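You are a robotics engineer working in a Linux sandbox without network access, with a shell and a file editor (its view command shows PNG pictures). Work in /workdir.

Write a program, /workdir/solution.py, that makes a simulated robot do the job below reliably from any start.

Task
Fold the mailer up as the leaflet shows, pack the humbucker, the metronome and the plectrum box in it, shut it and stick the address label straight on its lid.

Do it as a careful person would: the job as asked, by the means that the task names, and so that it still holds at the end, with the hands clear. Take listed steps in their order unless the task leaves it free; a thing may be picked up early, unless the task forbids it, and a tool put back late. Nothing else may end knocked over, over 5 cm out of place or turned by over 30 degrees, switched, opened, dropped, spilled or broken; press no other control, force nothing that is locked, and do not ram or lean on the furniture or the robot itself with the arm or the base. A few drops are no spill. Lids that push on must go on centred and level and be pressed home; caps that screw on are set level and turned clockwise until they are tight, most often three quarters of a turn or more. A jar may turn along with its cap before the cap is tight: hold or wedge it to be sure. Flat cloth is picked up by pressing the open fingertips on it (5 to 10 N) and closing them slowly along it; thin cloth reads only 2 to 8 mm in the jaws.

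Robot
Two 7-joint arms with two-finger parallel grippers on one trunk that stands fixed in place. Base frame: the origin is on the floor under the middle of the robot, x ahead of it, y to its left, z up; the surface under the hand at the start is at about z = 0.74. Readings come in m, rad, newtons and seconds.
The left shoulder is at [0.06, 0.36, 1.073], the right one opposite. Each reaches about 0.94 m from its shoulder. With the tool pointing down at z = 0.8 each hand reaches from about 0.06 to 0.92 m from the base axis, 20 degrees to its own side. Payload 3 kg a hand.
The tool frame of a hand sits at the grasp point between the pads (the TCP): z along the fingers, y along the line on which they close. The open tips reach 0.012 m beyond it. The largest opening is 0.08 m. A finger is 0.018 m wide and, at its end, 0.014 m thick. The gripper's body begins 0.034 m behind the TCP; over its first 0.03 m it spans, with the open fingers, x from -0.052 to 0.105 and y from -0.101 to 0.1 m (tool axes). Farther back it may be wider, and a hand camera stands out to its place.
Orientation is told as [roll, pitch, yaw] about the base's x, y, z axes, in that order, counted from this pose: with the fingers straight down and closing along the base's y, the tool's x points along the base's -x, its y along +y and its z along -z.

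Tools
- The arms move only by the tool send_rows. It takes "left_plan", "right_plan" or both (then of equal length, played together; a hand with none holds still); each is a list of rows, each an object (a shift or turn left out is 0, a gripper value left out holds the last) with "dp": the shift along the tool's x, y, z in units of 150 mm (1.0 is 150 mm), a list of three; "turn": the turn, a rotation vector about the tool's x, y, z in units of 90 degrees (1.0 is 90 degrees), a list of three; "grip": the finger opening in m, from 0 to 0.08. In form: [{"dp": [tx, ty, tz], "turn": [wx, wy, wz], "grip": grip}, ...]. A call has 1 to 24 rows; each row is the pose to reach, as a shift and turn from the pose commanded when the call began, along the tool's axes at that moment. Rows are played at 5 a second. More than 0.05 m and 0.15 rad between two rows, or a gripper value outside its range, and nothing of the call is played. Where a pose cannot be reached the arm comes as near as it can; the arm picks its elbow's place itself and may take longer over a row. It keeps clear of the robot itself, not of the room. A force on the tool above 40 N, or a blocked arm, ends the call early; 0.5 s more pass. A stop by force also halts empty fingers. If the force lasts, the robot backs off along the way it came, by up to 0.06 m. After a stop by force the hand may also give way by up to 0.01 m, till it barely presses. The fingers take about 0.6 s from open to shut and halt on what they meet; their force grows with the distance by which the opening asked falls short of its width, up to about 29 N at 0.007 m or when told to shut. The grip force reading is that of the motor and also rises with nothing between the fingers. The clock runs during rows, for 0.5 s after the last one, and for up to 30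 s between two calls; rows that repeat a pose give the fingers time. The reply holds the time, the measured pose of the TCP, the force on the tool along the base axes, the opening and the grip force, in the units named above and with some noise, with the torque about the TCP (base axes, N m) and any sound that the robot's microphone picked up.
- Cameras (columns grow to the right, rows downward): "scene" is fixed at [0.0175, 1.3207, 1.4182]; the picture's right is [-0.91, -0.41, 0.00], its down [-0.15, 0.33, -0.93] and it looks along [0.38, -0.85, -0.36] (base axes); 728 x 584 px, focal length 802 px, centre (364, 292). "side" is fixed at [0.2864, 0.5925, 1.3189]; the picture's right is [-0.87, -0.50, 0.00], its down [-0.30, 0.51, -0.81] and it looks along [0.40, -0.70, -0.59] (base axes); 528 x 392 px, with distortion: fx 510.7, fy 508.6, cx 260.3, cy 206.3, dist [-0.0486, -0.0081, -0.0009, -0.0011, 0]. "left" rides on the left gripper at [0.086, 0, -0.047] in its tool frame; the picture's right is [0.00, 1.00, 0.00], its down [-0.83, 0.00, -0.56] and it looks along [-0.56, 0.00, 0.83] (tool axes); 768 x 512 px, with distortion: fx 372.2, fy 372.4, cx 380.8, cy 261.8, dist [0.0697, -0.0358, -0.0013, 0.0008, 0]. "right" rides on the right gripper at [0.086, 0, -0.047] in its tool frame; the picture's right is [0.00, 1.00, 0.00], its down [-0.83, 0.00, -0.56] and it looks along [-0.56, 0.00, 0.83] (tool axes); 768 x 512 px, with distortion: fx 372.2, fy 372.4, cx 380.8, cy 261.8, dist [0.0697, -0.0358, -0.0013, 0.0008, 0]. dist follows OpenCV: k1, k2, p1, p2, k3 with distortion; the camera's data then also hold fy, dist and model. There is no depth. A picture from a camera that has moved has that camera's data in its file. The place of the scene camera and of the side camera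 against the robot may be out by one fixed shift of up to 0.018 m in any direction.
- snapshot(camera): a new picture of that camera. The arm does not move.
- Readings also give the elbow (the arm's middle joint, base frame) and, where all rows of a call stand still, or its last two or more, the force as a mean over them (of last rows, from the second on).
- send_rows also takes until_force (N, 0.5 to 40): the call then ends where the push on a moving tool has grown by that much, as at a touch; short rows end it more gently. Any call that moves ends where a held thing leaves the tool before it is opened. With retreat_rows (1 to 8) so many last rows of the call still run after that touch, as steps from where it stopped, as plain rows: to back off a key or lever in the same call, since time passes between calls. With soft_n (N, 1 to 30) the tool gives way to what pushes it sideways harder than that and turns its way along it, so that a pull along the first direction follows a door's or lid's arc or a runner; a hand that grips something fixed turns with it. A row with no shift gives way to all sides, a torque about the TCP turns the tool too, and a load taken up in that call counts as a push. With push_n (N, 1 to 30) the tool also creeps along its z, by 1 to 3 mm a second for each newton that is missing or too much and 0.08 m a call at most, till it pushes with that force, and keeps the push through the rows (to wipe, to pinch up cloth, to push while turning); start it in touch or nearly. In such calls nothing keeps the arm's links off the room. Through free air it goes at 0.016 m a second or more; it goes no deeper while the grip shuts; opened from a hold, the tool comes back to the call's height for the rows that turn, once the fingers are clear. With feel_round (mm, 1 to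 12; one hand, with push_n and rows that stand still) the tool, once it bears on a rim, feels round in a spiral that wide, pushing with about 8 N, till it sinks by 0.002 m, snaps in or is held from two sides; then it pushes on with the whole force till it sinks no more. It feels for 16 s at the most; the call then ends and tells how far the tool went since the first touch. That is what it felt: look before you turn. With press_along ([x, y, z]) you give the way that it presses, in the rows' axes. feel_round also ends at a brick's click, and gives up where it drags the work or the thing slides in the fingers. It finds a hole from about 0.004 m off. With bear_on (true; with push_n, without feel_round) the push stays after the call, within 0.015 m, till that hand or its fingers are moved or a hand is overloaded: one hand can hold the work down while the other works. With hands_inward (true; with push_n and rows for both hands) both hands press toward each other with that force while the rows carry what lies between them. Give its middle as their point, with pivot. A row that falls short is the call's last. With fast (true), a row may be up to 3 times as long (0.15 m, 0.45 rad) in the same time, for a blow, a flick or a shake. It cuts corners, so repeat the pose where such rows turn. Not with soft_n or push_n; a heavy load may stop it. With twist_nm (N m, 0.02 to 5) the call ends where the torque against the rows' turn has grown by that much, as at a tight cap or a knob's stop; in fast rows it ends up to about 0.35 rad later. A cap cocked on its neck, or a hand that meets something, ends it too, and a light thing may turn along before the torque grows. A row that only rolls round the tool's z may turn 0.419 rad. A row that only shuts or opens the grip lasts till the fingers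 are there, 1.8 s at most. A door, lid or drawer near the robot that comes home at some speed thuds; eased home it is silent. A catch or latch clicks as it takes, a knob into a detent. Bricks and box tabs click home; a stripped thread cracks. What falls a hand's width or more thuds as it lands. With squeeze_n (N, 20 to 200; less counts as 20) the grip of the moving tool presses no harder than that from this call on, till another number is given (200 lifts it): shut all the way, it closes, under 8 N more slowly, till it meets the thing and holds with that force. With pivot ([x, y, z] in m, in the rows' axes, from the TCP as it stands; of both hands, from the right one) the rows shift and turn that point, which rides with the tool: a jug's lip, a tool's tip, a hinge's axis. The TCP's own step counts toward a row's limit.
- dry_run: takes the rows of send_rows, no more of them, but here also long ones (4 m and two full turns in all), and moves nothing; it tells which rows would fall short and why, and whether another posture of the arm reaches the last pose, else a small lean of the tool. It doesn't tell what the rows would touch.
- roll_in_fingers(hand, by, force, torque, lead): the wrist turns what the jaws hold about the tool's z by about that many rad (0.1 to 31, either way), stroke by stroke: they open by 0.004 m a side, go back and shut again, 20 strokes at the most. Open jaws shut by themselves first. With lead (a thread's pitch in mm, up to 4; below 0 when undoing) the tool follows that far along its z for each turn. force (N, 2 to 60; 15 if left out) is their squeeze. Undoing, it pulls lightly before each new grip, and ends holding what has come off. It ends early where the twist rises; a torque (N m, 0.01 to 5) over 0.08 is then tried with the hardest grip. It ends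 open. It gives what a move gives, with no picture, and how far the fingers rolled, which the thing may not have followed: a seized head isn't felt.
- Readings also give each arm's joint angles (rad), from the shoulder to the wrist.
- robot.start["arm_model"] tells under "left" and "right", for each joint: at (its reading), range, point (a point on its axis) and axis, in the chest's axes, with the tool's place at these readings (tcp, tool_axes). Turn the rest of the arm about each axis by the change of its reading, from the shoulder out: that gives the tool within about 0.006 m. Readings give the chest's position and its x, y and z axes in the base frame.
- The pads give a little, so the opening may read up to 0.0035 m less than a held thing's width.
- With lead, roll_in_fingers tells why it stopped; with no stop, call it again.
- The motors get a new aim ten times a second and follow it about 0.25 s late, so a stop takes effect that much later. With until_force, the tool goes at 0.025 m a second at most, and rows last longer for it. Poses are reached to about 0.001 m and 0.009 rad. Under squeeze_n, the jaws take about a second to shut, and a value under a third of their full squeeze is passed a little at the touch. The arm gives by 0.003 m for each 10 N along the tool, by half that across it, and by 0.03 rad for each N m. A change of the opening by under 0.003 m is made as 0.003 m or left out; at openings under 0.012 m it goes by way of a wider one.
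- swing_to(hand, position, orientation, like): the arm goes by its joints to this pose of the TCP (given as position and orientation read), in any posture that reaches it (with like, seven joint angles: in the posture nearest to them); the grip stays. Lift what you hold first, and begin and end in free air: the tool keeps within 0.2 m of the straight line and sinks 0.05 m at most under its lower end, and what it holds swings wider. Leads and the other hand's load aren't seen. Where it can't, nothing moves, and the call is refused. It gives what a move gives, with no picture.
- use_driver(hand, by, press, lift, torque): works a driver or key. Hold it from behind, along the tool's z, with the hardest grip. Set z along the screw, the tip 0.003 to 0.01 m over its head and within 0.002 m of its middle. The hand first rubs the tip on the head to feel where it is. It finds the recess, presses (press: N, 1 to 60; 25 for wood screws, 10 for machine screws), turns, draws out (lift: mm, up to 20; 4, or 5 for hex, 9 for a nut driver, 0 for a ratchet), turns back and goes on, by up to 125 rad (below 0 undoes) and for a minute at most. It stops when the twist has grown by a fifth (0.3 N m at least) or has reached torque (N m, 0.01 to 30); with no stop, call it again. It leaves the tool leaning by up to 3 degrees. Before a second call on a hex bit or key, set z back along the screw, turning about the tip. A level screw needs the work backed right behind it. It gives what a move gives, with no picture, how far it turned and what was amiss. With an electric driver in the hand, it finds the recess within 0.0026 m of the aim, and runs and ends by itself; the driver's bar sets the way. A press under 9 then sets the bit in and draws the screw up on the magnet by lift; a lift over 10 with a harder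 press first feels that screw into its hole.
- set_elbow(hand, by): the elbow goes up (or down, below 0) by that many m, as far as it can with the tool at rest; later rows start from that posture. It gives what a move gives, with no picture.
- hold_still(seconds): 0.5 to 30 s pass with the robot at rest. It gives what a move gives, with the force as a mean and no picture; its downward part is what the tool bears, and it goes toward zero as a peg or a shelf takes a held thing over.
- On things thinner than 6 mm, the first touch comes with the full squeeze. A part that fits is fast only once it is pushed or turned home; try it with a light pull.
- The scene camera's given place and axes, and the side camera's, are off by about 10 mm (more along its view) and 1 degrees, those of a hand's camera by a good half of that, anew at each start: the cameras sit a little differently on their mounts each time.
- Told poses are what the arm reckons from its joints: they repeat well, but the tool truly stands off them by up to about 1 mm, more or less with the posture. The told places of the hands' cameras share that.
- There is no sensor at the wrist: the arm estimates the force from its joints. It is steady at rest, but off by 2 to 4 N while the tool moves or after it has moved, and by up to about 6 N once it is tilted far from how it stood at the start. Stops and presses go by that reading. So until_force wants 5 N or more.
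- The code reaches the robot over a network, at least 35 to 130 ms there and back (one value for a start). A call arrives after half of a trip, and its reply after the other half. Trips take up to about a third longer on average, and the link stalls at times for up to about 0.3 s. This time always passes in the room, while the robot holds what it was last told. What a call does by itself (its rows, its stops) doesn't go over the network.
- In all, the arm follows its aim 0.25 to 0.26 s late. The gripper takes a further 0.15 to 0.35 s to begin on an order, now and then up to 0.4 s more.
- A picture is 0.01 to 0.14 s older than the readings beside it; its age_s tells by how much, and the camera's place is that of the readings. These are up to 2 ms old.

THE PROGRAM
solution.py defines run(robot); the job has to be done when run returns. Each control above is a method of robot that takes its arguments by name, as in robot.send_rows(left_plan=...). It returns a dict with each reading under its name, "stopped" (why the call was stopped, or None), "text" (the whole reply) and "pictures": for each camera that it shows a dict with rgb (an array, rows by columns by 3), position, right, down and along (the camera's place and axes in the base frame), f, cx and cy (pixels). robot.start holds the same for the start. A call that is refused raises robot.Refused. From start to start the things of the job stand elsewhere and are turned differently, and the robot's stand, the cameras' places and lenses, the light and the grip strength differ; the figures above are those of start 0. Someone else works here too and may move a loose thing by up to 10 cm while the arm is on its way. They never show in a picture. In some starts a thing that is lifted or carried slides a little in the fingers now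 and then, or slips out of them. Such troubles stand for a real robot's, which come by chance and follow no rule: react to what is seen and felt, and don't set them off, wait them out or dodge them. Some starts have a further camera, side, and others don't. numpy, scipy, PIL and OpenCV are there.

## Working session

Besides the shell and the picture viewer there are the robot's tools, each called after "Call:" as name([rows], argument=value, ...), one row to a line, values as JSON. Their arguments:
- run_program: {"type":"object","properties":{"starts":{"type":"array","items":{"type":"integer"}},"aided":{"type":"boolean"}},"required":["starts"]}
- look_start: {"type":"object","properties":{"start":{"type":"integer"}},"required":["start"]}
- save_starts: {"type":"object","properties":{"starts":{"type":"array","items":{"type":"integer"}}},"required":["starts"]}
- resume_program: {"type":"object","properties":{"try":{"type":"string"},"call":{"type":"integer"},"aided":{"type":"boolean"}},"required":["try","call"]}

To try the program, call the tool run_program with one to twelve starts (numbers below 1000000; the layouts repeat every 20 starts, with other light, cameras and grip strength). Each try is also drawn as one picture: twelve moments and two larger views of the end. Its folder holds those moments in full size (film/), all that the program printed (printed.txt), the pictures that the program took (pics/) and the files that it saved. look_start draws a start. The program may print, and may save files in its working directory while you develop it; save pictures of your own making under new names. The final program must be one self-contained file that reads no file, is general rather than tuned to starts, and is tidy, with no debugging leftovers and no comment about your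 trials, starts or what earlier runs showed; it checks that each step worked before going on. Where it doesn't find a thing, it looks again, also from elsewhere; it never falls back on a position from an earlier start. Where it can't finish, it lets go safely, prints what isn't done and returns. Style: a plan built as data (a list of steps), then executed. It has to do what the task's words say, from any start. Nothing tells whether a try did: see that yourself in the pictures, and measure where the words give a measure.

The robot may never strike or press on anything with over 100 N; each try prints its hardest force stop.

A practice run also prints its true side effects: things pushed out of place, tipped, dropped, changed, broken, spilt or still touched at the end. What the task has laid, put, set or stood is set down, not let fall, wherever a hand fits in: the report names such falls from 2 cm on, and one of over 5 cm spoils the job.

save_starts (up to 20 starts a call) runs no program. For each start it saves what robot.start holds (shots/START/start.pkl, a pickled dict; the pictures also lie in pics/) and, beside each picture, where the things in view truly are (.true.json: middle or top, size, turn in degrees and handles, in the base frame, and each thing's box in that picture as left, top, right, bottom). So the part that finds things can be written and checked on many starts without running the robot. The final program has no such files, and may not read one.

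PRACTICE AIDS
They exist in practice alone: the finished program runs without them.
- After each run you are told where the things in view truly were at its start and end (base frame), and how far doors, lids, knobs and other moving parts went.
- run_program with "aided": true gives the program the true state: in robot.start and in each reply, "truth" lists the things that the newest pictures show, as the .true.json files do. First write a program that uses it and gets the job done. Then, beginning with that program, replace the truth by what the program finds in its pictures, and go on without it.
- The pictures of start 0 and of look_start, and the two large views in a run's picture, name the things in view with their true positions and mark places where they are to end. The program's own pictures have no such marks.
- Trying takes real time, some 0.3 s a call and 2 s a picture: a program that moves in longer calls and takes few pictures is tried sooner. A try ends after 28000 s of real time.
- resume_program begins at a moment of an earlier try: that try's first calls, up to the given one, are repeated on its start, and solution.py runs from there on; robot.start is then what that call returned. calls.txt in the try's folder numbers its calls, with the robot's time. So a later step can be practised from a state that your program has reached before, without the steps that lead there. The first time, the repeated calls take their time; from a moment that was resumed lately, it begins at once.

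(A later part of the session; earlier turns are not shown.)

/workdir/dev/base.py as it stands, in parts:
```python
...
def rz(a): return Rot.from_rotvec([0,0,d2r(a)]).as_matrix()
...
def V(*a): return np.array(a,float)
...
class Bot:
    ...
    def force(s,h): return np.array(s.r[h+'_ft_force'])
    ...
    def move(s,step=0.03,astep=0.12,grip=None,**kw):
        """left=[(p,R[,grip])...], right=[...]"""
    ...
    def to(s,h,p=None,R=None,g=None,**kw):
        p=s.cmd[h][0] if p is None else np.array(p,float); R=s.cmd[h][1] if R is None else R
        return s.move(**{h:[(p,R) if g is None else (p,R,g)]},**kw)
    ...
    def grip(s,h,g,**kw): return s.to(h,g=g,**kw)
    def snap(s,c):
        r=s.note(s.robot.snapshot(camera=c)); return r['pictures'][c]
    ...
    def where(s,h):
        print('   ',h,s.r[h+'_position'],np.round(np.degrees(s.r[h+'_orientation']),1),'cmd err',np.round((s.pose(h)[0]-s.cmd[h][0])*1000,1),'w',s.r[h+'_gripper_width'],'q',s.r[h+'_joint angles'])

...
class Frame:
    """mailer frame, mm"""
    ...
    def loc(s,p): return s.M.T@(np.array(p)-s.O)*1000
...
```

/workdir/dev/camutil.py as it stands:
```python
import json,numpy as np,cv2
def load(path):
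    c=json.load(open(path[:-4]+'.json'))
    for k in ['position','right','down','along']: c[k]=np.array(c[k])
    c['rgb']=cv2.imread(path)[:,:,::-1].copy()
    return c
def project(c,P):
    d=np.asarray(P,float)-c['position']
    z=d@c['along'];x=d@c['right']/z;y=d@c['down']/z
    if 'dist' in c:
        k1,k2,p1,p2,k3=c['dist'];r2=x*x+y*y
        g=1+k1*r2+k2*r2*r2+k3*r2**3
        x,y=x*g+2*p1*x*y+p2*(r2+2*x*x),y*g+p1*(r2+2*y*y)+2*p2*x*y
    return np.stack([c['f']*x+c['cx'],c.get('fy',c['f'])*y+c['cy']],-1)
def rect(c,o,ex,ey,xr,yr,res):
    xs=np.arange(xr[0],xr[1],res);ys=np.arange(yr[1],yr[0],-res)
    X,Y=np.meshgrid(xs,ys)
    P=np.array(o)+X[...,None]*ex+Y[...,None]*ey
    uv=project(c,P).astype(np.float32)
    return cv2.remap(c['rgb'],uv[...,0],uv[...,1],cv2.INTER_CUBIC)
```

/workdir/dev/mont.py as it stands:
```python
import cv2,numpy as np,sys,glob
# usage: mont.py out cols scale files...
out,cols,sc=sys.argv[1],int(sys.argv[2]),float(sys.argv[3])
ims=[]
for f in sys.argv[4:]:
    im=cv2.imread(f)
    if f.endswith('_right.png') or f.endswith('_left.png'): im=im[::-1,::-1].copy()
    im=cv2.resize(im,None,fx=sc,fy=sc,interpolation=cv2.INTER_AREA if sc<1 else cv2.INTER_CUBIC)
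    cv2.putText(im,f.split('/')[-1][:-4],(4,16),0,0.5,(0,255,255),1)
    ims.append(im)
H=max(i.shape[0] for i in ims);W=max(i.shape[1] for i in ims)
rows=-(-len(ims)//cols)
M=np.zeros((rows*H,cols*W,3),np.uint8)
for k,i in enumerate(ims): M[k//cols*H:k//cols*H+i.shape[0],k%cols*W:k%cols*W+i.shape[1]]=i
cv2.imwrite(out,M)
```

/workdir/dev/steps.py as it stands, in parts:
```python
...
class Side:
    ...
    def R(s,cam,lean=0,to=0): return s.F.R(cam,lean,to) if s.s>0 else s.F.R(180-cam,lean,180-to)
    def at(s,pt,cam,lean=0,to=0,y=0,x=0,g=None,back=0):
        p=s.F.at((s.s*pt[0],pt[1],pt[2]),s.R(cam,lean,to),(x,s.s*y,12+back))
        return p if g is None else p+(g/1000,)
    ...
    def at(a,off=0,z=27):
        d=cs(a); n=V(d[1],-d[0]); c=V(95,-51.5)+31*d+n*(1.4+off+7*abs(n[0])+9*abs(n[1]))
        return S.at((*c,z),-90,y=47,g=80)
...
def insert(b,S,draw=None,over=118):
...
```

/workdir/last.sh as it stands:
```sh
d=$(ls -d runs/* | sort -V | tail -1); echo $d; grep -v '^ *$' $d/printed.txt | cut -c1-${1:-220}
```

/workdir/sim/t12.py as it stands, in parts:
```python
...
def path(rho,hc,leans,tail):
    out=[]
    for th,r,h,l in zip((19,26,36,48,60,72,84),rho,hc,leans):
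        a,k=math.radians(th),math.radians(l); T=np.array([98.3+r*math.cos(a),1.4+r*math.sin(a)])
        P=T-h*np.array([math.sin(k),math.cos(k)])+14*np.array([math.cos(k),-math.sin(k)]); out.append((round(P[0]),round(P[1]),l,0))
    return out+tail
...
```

View /workdir/v/a.png

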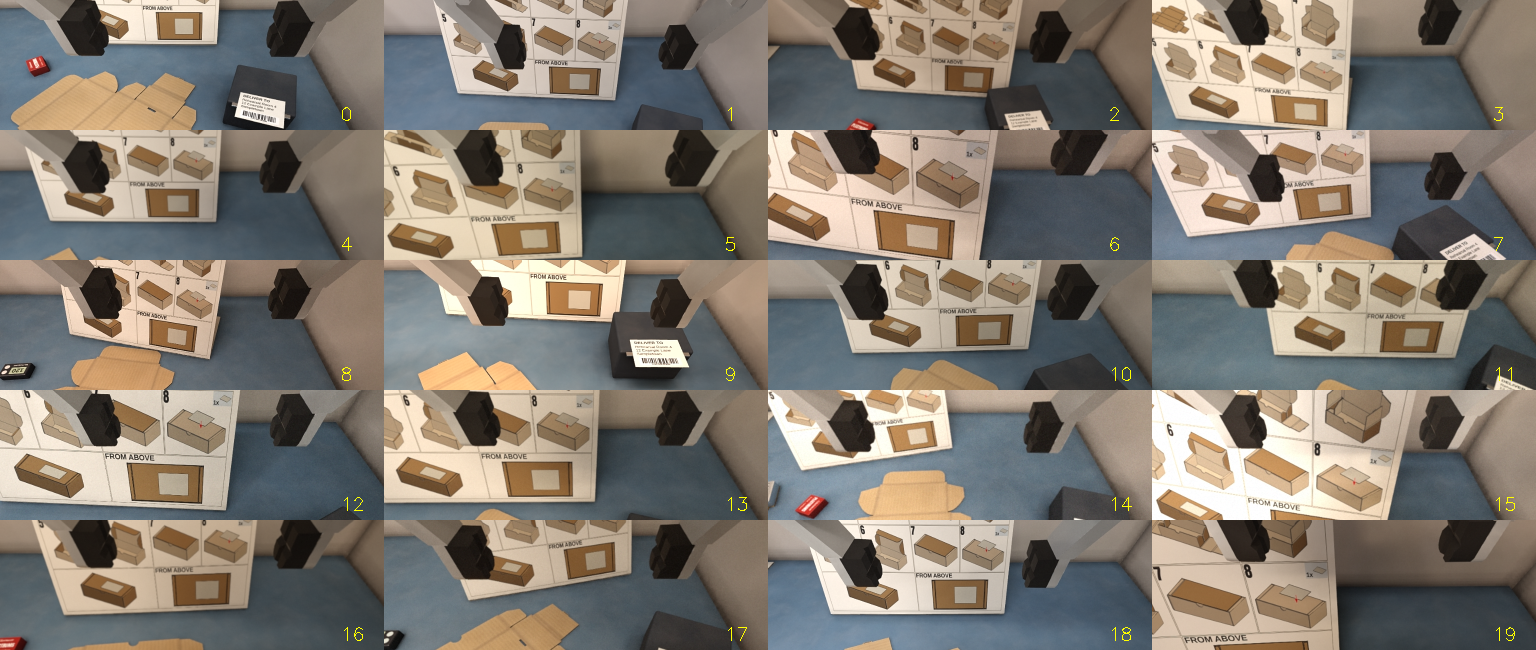

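View /workdir/v/b.png

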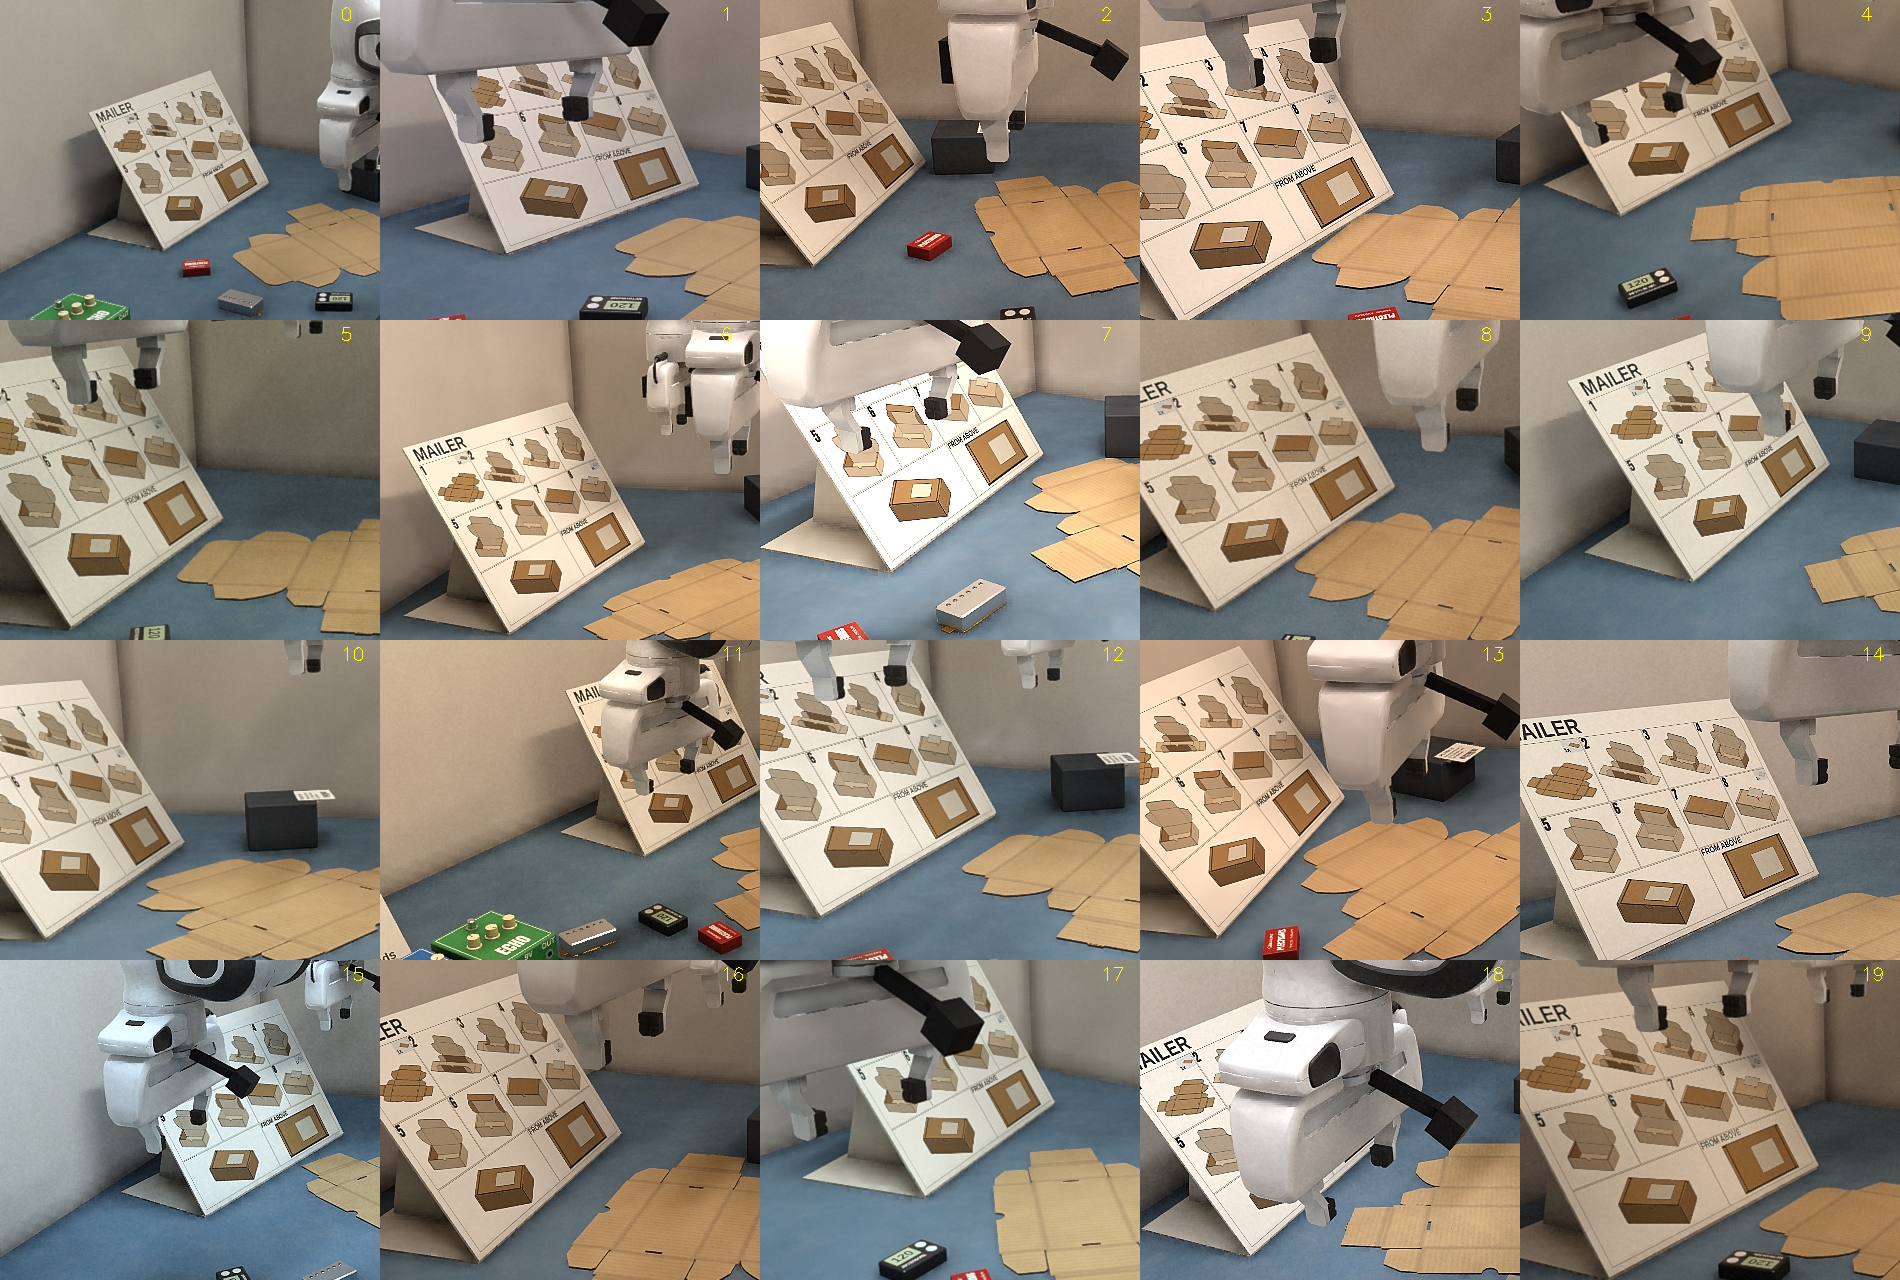

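```bash
cd /workdir; cat > dev/e35.py <<'E'
def label_pose(L,v,z,lean,g=None,u=0,back=0):
    p=L.at((u,v,z),L.R(0,lean,-90),(0,0,12+back))
    return p if g is None else p+(g/1000,)
def run_(robot):
    b=Bot(robot); b.lenient=1
    b.to('left',[.5,.33,1.0]); b.to('right',[.45,-.2,1.0]); 
    L=Frame(V(.647,-.33,.74),rz(-109))
    def say(tag,cams=('right',)):
        for c in cams: b.snap(c)
        print(tag,b.T['address label'],b.r['right_gripper_width'],b.r['right_ft_force'],b.T['label feeder']['centre'])
    b.move(right=[label_pose(L,-60,220,0,30),label_pose(L,-12,77,52,30,back=80)]); b.where('right')
    b.move(right=[label_pose(L,-12,77,52,30,back=25)]); say('near')
    b.move(right=[label_pose(L,-12,77,52,30)]); say('at')
    b.grip('right',0); say('pinched',('right','side','scene'))
    b.move(right=[label_pose(L,-12,87,52)],step=0.003); say('up10')
    b.move(right=[label_pose(L,-12,110,52)],step=0.004); say('up33',('right','side'))
    b.move(right=[label_pose(L,-30,170,52)],step=0.008); say('up90',('right','side','scene'))
    b.move(right=[label_pose(L,-60,200,80)],step=0.008); say('level',('right','side','scene'))
E
cat dev/base.py dev/steps.py dev/e35.py > solution.py
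```

```text
(no output)
```

Call:
resume_program(try="050_start1", call=382, aided=true)

```text
start 1: the program ran to its end; ended at 621 s after 24 calls; force stops 0; side effects: po label feed tipped; po label is still touched; picture: runs/052_start1/film.png
truly, at the start (base frame, m): mailer middle [0.521, -0.018, 0.741], turned -91.0 degrees; humbucker middle [0.586, 0.333, 0.75], turned 125.0 degrees; mailer inside top [0.525, -0.018, 0.743], turned -91.0 degrees; metronome middle [0.635, 0.217, 0.749], turned 26.0 degrees; plectrum box middle [0.737, 0.342, 0.749], turned 141.0 degrees; address label middle [0.647, -0.33, 0.816], turned -109.0 degrees; power lead middle [0.575, 0.472, 0.742]; power plug middle [0.687, 0.451, 0.745], turned 90.0 degrees; power plug middle [0.687, 0.493, 0.745], turned 90.0 degrees; patch lead middle [0.573, 0.558, 0.743]; patch plug middle [0.694, 0.537, 0.746], turned 90.0 degrees; mailer right back ear middle [0.594, -0.137, 0.741], turned to 0.0 degrees (shut 90.0, open 0.0); mailer right wall top middle [0.517, -0.172, 0.741], turned to 0.0 degrees (shut 90.0, open 0.0); mailer right inner wall middle [0.516, -0.201, 0.741], turned to 0.0 degrees (shut 90.0, open 0.0); mailer right lid wing middle [0.673, -0.128, 0.741], turned to 0.0 degrees (shut 90.0, open 0.0); patch plug middle [0.694, 0.579, 0.746], turned 90.0 degrees
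truly, at the end (base frame, m): mailer middle [0.537, 0.083, 0.741], turned -90.0 degrees; address label middle [0.602, -0.314, 0.931], turned -109.0 degrees; label feeder middle [0.6, -0.313, 0.866], turned -109.0 degrees; mailer left wall top middle [0.537, 0.178, 0.794], turned to 94.9 degrees (shut 90.0, open 0.0); mailer left outer wall middle [0.537, 0.181, 0.768], turned to 89.5 degrees (shut 90.0, open 0.0); mailer left lid wing middle [0.536, 0.17, 0.775], turned to 88.5 degrees (shut 90.0, open 0.0); mailer left front ear middle [0.507, 0.178, 0.767], turned to 89.4 degrees (shut 90.0, open 0.0); mailer left inner wall middle [0.537, 0.174, 0.768], turned to 84.8 degrees (shut 90.0, open 0.0); power lead middle [0.575, 0.472, 0.742]; mailer lid middle [0.537, 0.083, 0.794], turned to 88.7 degrees (shut 90.0, open 0.0); mailer right wall top middle [0.537, -0.013, 0.795], turned to 87.1 degrees (shut 90.0, open 0.0); mailer tuck flap middle [0.488, 0.082, 0.771], turned to 90.8 degrees (shut 90.0, open 0.0); power plug middle [0.687, 0.451, 0.745], turned 90.0 degrees; mailer front wall middle [0.485, 0.082, 0.768], turned to 89.1 degrees (shut 90.0, open 0.0); mailer right outer wall middle [0.537, -0.016, 0.768], turned to 89.5 degrees (shut 90.0, open 0.0); mailer right inner wall middle [0.537, -0.009, 0.769], turned to 92.1 degrees (shut 90.0, open 0.0)
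truly, parts that move: mailer right back ear turns from 90 (shut) to 0 (open) degrees: 0 at the start, 0 to 0 on the way, 0 at the end; mailer right wall top turns from 90 (shut) to 0 (open) degrees: 0 at the start, 0 to 87.1 on the way, 87.1 at the end; mailer right inner wall turns from 90 (shut) to 0 (open) degrees: 0 at the start, 0 to 92.1 on the way, 92.1 at the end; mailer right lid wing turns from 90 (shut) to 0 (open) degrees: 0 at the start, 0 to 88.7 on the way, 88.7 at the end; mailer left wall top turns from 90 (shut) to 0 (open) degrees: 94.9 at the start, 94.9 to 94.9 on the way, 94.9 at the end; mailer lid turns from 90 (shut) to 0 (open) degrees: 88.7 at the start, 88.7 to 88.7 on the way, 88.7 at the end; mailer left lid wing turns from 90 (shut) to 0 (open) degrees: 88.5 at the start, 88.5 to 88.5 on the way, 88.5 at the end; mailer left outer wall turns from 90 (shut) to 0 (open) degrees: 89.5 at the start, 89.5 to 89.5 on the way, 89.5 at the end
```

```bash
cd /workdir; ./last.sh 300; ls runs/052_start1/pics/*.png; python3 dev/mont.py v/a.png 3 0.8 $(ls runs/052_start1/pics/*.png | grep -v scene)
```

```text
runs/052_start1
    right [0.5665, -0.3022, 0.8751] [-52.1   0.2  71. ] cmd err [-0.6  0.3  1.5] w 0.0296 q [0.834, 0.25, -0.67, 2.445, -2.353, 0.417, 1.276]
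near {'name': 'address label', 'centre': [0.647, -0.33, 0.816], 'size': [0.08, 0.06, 0.0], 'yaw': -109.0, 'tilt': 0, 'foot_top_z': [0.815, 0.816]} 0.0296 [-2.2, -0.4, 0.6] [0.697, -0.347, 0.777]
at {'name': 'address label', 'centre': [0.647, -0.33, 0.816], 'size': [0.08, 0.06, 0.0], 'yaw': -109.0, 'tilt': 0, 'foot_top_z': [0.815, 0.816]} 0.0296 [-1.4, -0.9, 0.6] [0.697, -0.347, 0.777]
pinched {'name': 'address label', 'centre': [0.647, -0.33, 0.822], 'size': [0.08, 0.06, 0.0], 'yaw': -109.0, 'tilt': 0, 'foot_top_z': [0.815, 0.828]} 0.0004 [-9.0, 1.8, 6.6] [0.697, -0.347, 0.777]
up10 {'name': 'address label', 'centre': [0.651, -0.331, 0.827], 'size': [0.08, 0.06, 0.0], 'yaw': -109.0, 'tilt': 3, 'foot_top_z': [0.82, 0.835]} 0.0004 [0.6, -0.9, -9.5] [0.699, -0.348, 0.781]
up33 {'name': 'address label', 'centre': [0.653, -0.332, 0.845], 'size': [0.08, 0.06, 0.0], 'yaw': -109.0, 'tilt': 14, 'foot_top_z': [0.833, 0.856]} 0.0004 [3.6, -2.1, -13.7] [0.692, -0.346, 0.791]
up90 {'name': 'address label', 'centre': [0.627, -0.322, 0.898], 'size': [0.08, 0.06, 0.0], 'yaw': -109.0, 'tilt': 59, 'foot_top_z': [0.872, 0.924]} 0.0006 [-4.6, -0.6, -21.9] [0.622, -0.321, 0.833]
level {'name': 'address label', 'centre': [0.602, -0.314, 0.931], 'size': [0.08, 0.06, 0.0], 'yaw': -109.0, 'tilt': 57, 'foot_top_z': [0.906, 0.956]} 0.0011 [-2.2, -2.0, -22.3] [0.6, -0.313, 0.866]
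runs/052_start1/pics/442_scene.png
runs/052_start1/pics/447_right.png
runs/052_start1/pics/449_right.png
runs/052_start1/pics/451_right.png
runs/052_start1/pics/452_side.png
runs/052_start1/pics/453_scene.png
runs/052_start1/pics/455_right.png
runs/052_start1/pics/457_right.png
runs/052_start1/pics/458_side.png
runs/052_start1/pics/460_right.png
runs/052_start1/pics/461_side.png
runs/052_start1/pics/462_scene.png
runs/052_start1/pics/464_right.png
runs/052_start1/pics/465_side.png
runs/052_start1/pics/466_scene.png
```

View /workdir/v/a.png

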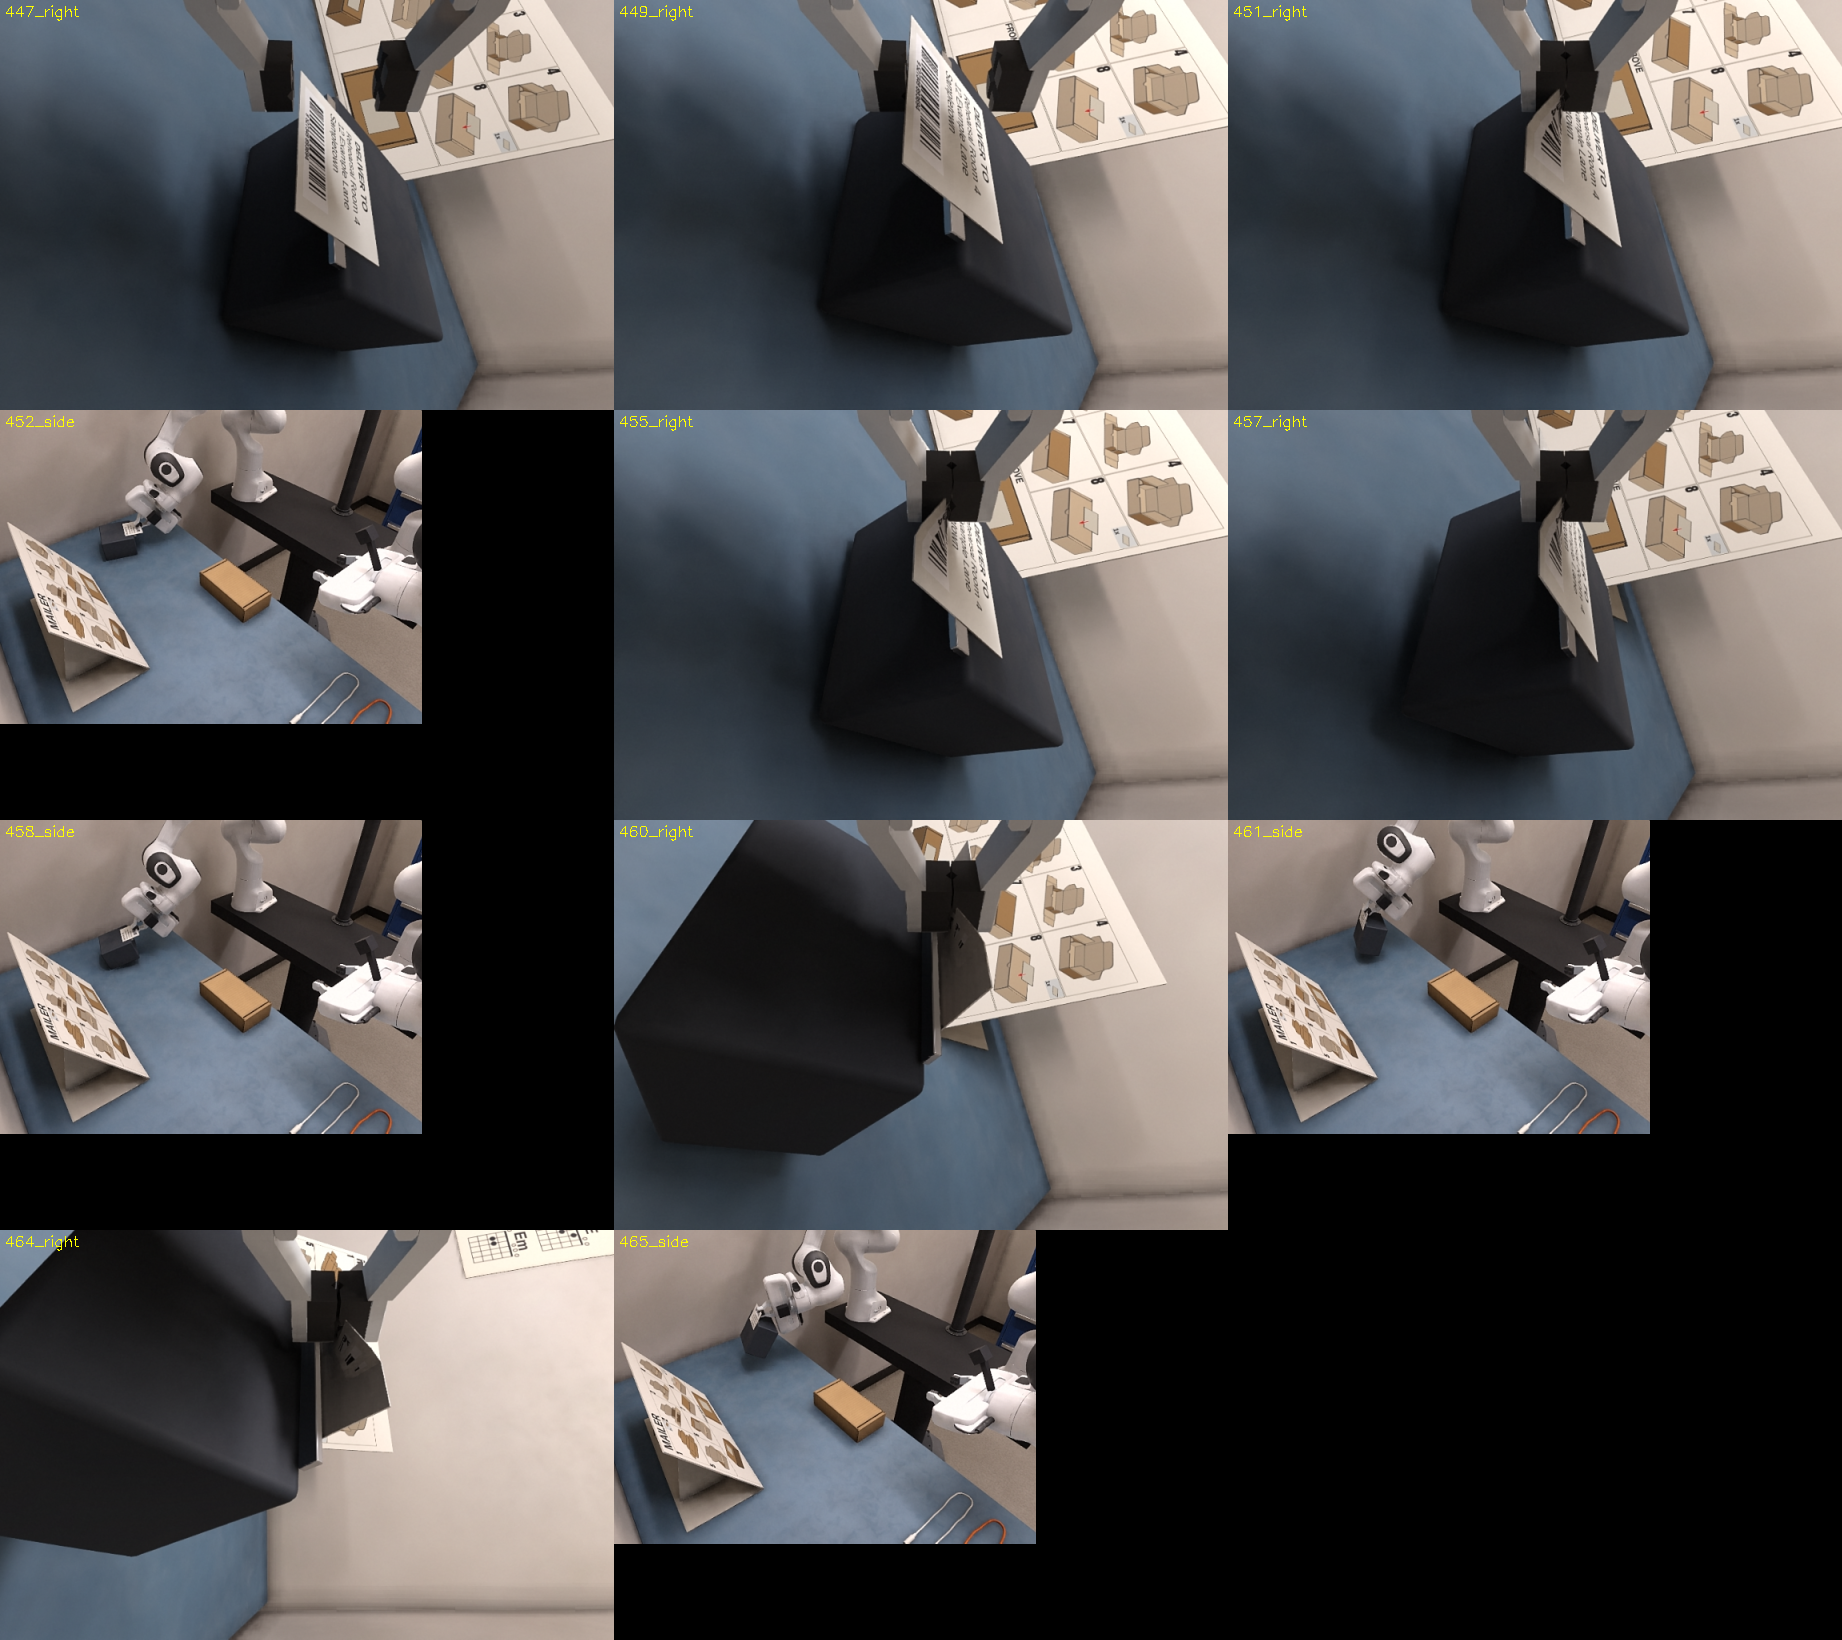

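```bash
cd /workdir; python3 - <<'E'
import json,glob,sys,numpy as np,cv2
sys.path.insert(0,'dev')
from camutil import *
a=np.radians(-109); ex=np.array([np.cos(a),np.sin(a),0]); ey=np.array([-np.sin(a),np.cos(a),0])
out=[]
for f in('447','449'):
    c=load(f'runs/051_start1/pics/{f}_right.png')
    im=rect(c,[.647,-.33,.8155],ex,ey,(-.075,.075),(-.05,.06),.0002)[:,:,::-1].copy()
    for v in range(-50,61,10): y=int((60-v)*5); cv2.line(im,(0,y),(20,y),(0,255,255),1); cv2.putText(im,str(v),(22,y+4),0,.4,(0,255,255),1)
    out.append(im)
top=np.hstack(out)
o2=[cv2.resize(cv2.imread(f'runs/052_start1/pics/{f}_right.png')[::-1,::-1][0:300,260:560],None,fx=2.5,fy=2.5,interpolation=cv2.INTER_CUBIC) for f in('451','460')]
cv2.imwrite('v/a.png',np.vstack([top[:,:1500],np.hstack(o2)]))
E
```

```text
(no output)
```

View /workdir/v/a.png

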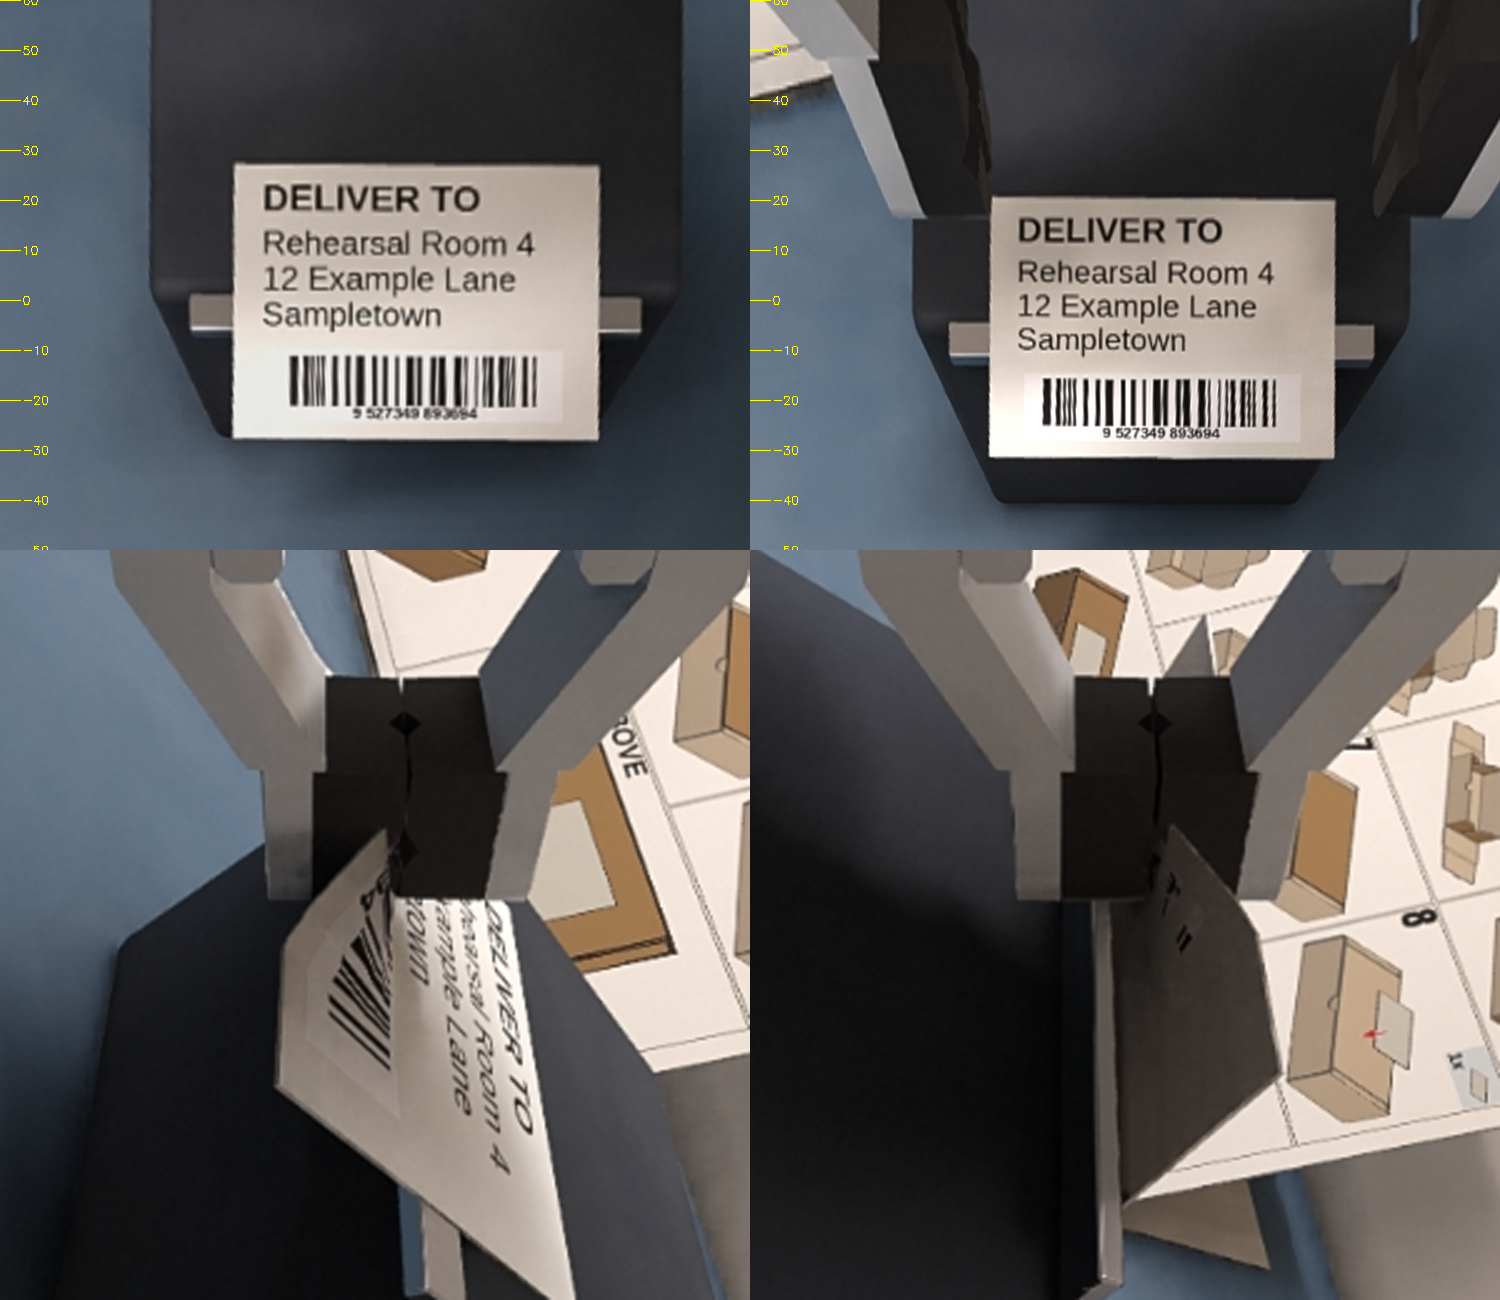

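```bash
cd /workdir; cat > dev/e35.py <<'E'
def label_pose(L,v,z,lean,g=None,u=0,back=0):
    p=L.at((u,v,z),L.R(0,lean,-90),(0,0,12+back))
    return p if g is None else p+(g/1000,)
def run_(robot):
    b=Bot(robot); b.lenient=1
    b.to('left',[.5,.33,1.0]); b.to('right',[.45,-.2,1.0]); 
    L=Frame(V(.647,-.33,.74),rz(-109))
    def say(tag,cams=('right',)):
        for c in cams: b.snap(c)
        t=b.T['address label']; print(tag,L.loc(t['centre']).round(1),t['yaw'],t['tilt'],t['foot_top_z'],b.r['right_gripper_width'],(L.M.T@b.force('right')).round(1),L.loc(b.T['label feeder']['centre']).round(1))
    b.move(right=[label_pose(L,-60,220,0,30),label_pose(L,-19,77,55,30,back=80)]); b.where('right')
    b.move(right=[label_pose(L,-19,77,55,30)]); say('at'); b.where('right')
    b.grip('right',0); say('pinched')
    for v,z in((-19,80),(-18,84),(-17,90),(-15,97),(-12,105),(-10,120),(-10,140)):
        b.move(right=[label_pose(L,v,z,55)],step=0.003); say(f'{v} {z}')
        if np.linalg.norm(b.force('right'))>12: break
    say('end',('side','scene'))
E
cat dev/base.py dev/steps.py dev/e35.py > solution.py
```

```text
(no output)
```

Call:
resume_program(try="050_start1", call=382, aided=true)

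```text
start 1: the program ran to its end; ended at 616 s after 15 calls; force stops 0; side effects: po label is still touched; picture: runs/053_start1/film.png
truly, at the start (base frame, m): mailer middle [0.521, -0.018, 0.741], turned -91.0 degrees; humbucker middle [0.586, 0.333, 0.75], turned 125.0 degrees; mailer inside top [0.525, -0.018, 0.743], turned -91.0 degrees; metronome middle [0.635, 0.217, 0.749], turned 26.0 degrees; plectrum box middle [0.737, 0.342, 0.749], turned 141.0 degrees; address label middle [0.647, -0.33, 0.816], turned -109.0 degrees; power lead middle [0.575, 0.472, 0.742]; power plug middle [0.687, 0.451, 0.745], turned 90.0 degrees; power plug middle [0.687, 0.493, 0.745], turned 90.0 degrees; patch lead middle [0.573, 0.558, 0.743]; patch plug middle [0.694, 0.537, 0.746], turned 90.0 degrees; mailer right back ear middle [0.594, -0.137, 0.741], turned to 0.0 degrees (shut 90.0, open 0.0); mailer right wall top middle [0.517, -0.172, 0.741], turned to 0.0 degrees (shut 90.0, open 0.0); mailer right inner wall middle [0.516, -0.201, 0.741], turned to 0.0 degrees (shut 90.0, open 0.0); mailer right lid wing middle [0.673, -0.128, 0.741], turned to 0.0 degrees (shut 90.0, open 0.0); patch plug middle [0.694, 0.579, 0.746], turned 90.0 degrees
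truly, at the end (base frame, m): mailer middle [0.537, 0.083, 0.741], turned -90.0 degrees; address label middle [0.651, -0.331, 0.827], turned -109.0 degrees; label feeder middle [0.699, -0.348, 0.781], turned -109.0 degrees; mailer left wall top middle [0.537, 0.178, 0.794], turned to 94.9 degrees (shut 90.0, open 0.0); mailer left outer wall middle [0.537, 0.181, 0.768], turned to 89.5 degrees (shut 90.0, open 0.0); mailer left lid wing middle [0.536, 0.17, 0.775], turned to 88.5 degrees (shut 90.0, open 0.0); mailer left front ear middle [0.507, 0.178, 0.767], turned to 89.4 degrees (shut 90.0, open 0.0); mailer left inner wall middle [0.537, 0.174, 0.768], turned to 84.8 degrees (shut 90.0, open 0.0); power lead middle [0.575, 0.472, 0.742]; mailer right wall top middle [0.537, -0.013, 0.795], turned to 87.1 degrees (shut 90.0, open 0.0); mailer lid middle [0.537, 0.083, 0.794], turned to 88.7 degrees (shut 90.0, open 0.0); mailer right outer wall middle [0.537, -0.016, 0.768], turned to 89.5 degrees (shut 90.0, open 0.0); mailer right inner wall middle [0.537, -0.009, 0.769], turned to 92.1 degrees (shut 90.0, open 0.0); mailer tuck flap middle [0.488, 0.082, 0.771], turned to 90.8 degrees (shut 90.0, open 0.0); power plug middle [0.687, 0.451, 0.745], turned 90.0 degrees; mailer front wall middle [0.485, 0.082, 0.768], turned to 89.1 degrees (shut 90.0, open 0.0)
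truly, parts that move: mailer right back ear turns from 90 (shut) to 0 (open) degrees: 0 at the start, 0 to 0 on the way, 0 at the end; mailer right wall top turns from 90 (shut) to 0 (open) degrees: 0 at the start, 0 to 87.1 on the way, 87.1 at the end; mailer right inner wall turns from 90 (shut) to 0 (open) degrees: 0 at the start, 0 to 92.1 on the way, 92.1 at the end; mailer right lid wing turns from 90 (shut) to 0 (open) degrees: 0 at the start, 0 to 88.7 on the way, 88.7 at the end; mailer left wall top turns from 90 (shut) to 0 (open) degrees: 94.9 at the start, 94.9 to 94.9 on the way, 94.9 at the end; mailer lid turns from 90 (shut) to 0 (open) degrees: 88.7 at the start, 88.7 to 88.7 on the way, 88.7 at the end; mailer left lid wing turns from 90 (shut) to 0 (open) degrees: 88.5 at the start, 88.5 to 88.5 on the way, 88.5 at the end; mailer left outer wall turns from 90 (shut) to 0 (open) degrees: 89.5 at the start, 89.5 to 89.5 on the way, 89.5 at the end
```

```bash
cd /workdir; ./last.sh 300; d=$(ls -d runs/* | sort -V | tail -1); python3 dev/mont.py v/a.png 3 0.8 $(ls $d/pics/*.png | grep -v scene)
```

```text
runs/053_start1
    right [0.5573, -0.2986, 0.8714] [-55.    0.1  71.1] cmd err [-0.5  0.7  1.6] w 0.0296 q [0.806, 0.229, -0.606, 2.496, -2.37, 0.518, 1.307]
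at [ 0.  0. 76.] -109.0 0 [0.815, 0.816] 0.0296 [ 1.5 -1.9  0.5] [-0.2 52.8 37. ]
    right [0.6191, -0.3209, 0.8253] [-54.9   0.2  71. ] cmd err [-0.6 -0.3  1.4] w 0.0296 q [0.658, 0.496, -0.52, 2.253, -2.501, 0.454, 1.489]
pinched [ 0.  0. 81.] -109.0 0 [0.815, 0.827] 0.0002 [ 2.9 -2.9  7.4] [-0.2 52.8 37. ]
-19 80 [ 0.  0. 81.] -109.0 0 [0.815, 0.827] 0.0002 [ 2.  -0.2  0.5] [-0.2 52.8 37. ]
-18 84 [-0.3  0.9 82. ] -109.0 0 [0.816, 0.829] 0.0002 [ 2.9 -1.  -8.4] [ 0.7 53.1 38. ]
-17 90 [-0.4  4.1 87. ] -109.0 3 [0.82, 0.834] 0.0002 [  0.5   4.1 -12.7] [ 0.1 55.  41. ]
end [-0.4  4.1 87. ] -109.0 3 [0.82, 0.834] 0.0002 [  0.5   4.1 -12.7] [ 0.1 55.  41. ]
```

View /workdir/v/a.png

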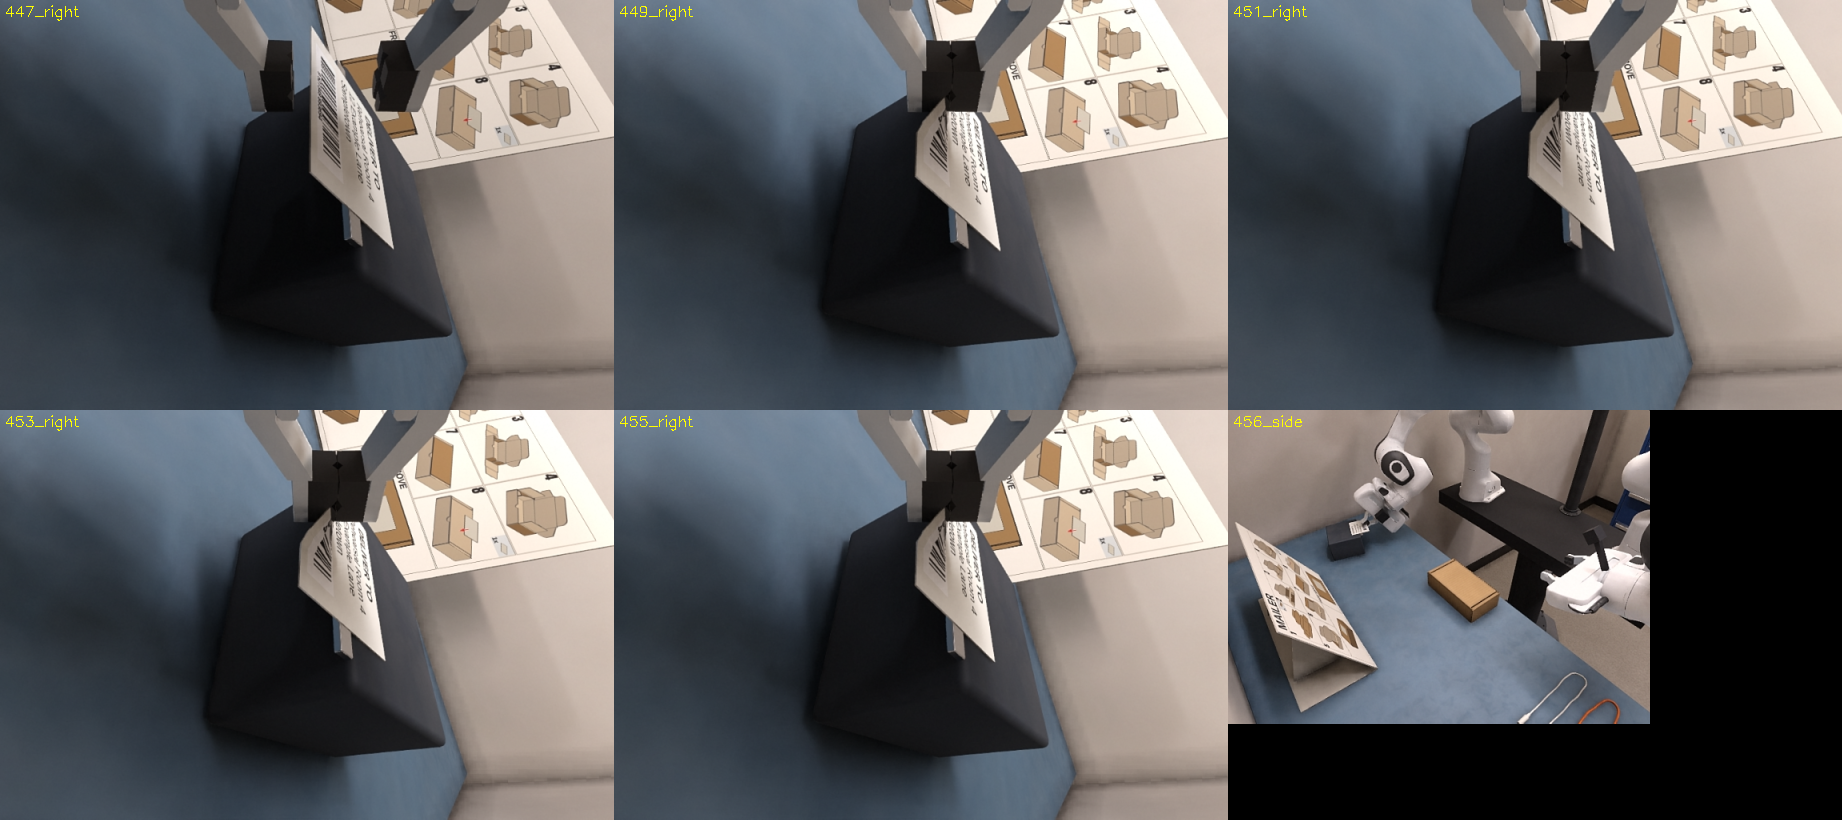

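```bash
cd /workdir; cat runs/053_start1/calls.txt | tail -18 | cut -c1-200; cat > dev/e35.py <<'E'
def label_pose(L,v,z,lean,g=None,u=0,back=0):
    p=L.at((u,v,z),L.R(0,lean,-90),(0,0,12+back))
    return p if g is None else p+(g/1000,)
def run_(robot):
    b=Bot(robot); b.lenient=1
    b.to('left',[.5,.33,1.0]); b.to('right',[.45,-.2,1.0]); 
    L=Frame(V(.647,-.33,.74),rz(-109))
    def say(tag,cams=('right',)):
        for c in cams: b.snap(c)
        t=b.T['address label']; print(tag,L.loc(t['centre']).round(1),t['yaw'],t['tilt'],t['foot_top_z'],b.r['right_gripper_width'],(L.M.T@b.force('right')).round(1),L.loc(b.T['label feeder']['centre']).round(1))
    b.move(right=[label_pose(L,-60,220,0,30),label_pose(L,-19,73,60,30,back=80)]); b.where('right')
    b.move(right=[label_pose(L,-19,73,60,30)]); say('at'); b.where('right')
    b.grip('right',0); say('pinched')
    for v,z in((-21,73),(-24,73),(-28,73),(-35,73),(-50,73),(-70,75),(-100,80)):
        b.move(right=[label_pose(L,v,z,60)],step=0.003); say(f'{v} {z}')
        if np.linalg.norm(b.force('right'))>25: break
    say('end',('side','scene'))
E
cat dev/base.py dev/steps.py dev/e35.py > solution.py
```

```text
380 601.0 s hold_still
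381 601.9 s send_rows
382 602.0 s snapshot
383 603.7 s send_rows
384 606.5 s send_rows
385 610.3 s send_rows
386 611.4 s send_rows
387 611.5 s snapshot
388 612.8 s send_rows
389 612.8 s snapshot
390 613.6 s send_rows
391 613.6 s snapshot
392 614.6 s send_rows
393 614.6 s snapshot
394 615.8 s send_rows
395 615.8 s snapshot
396 615.8 s snapshot
397 615.9 s snapshot
```

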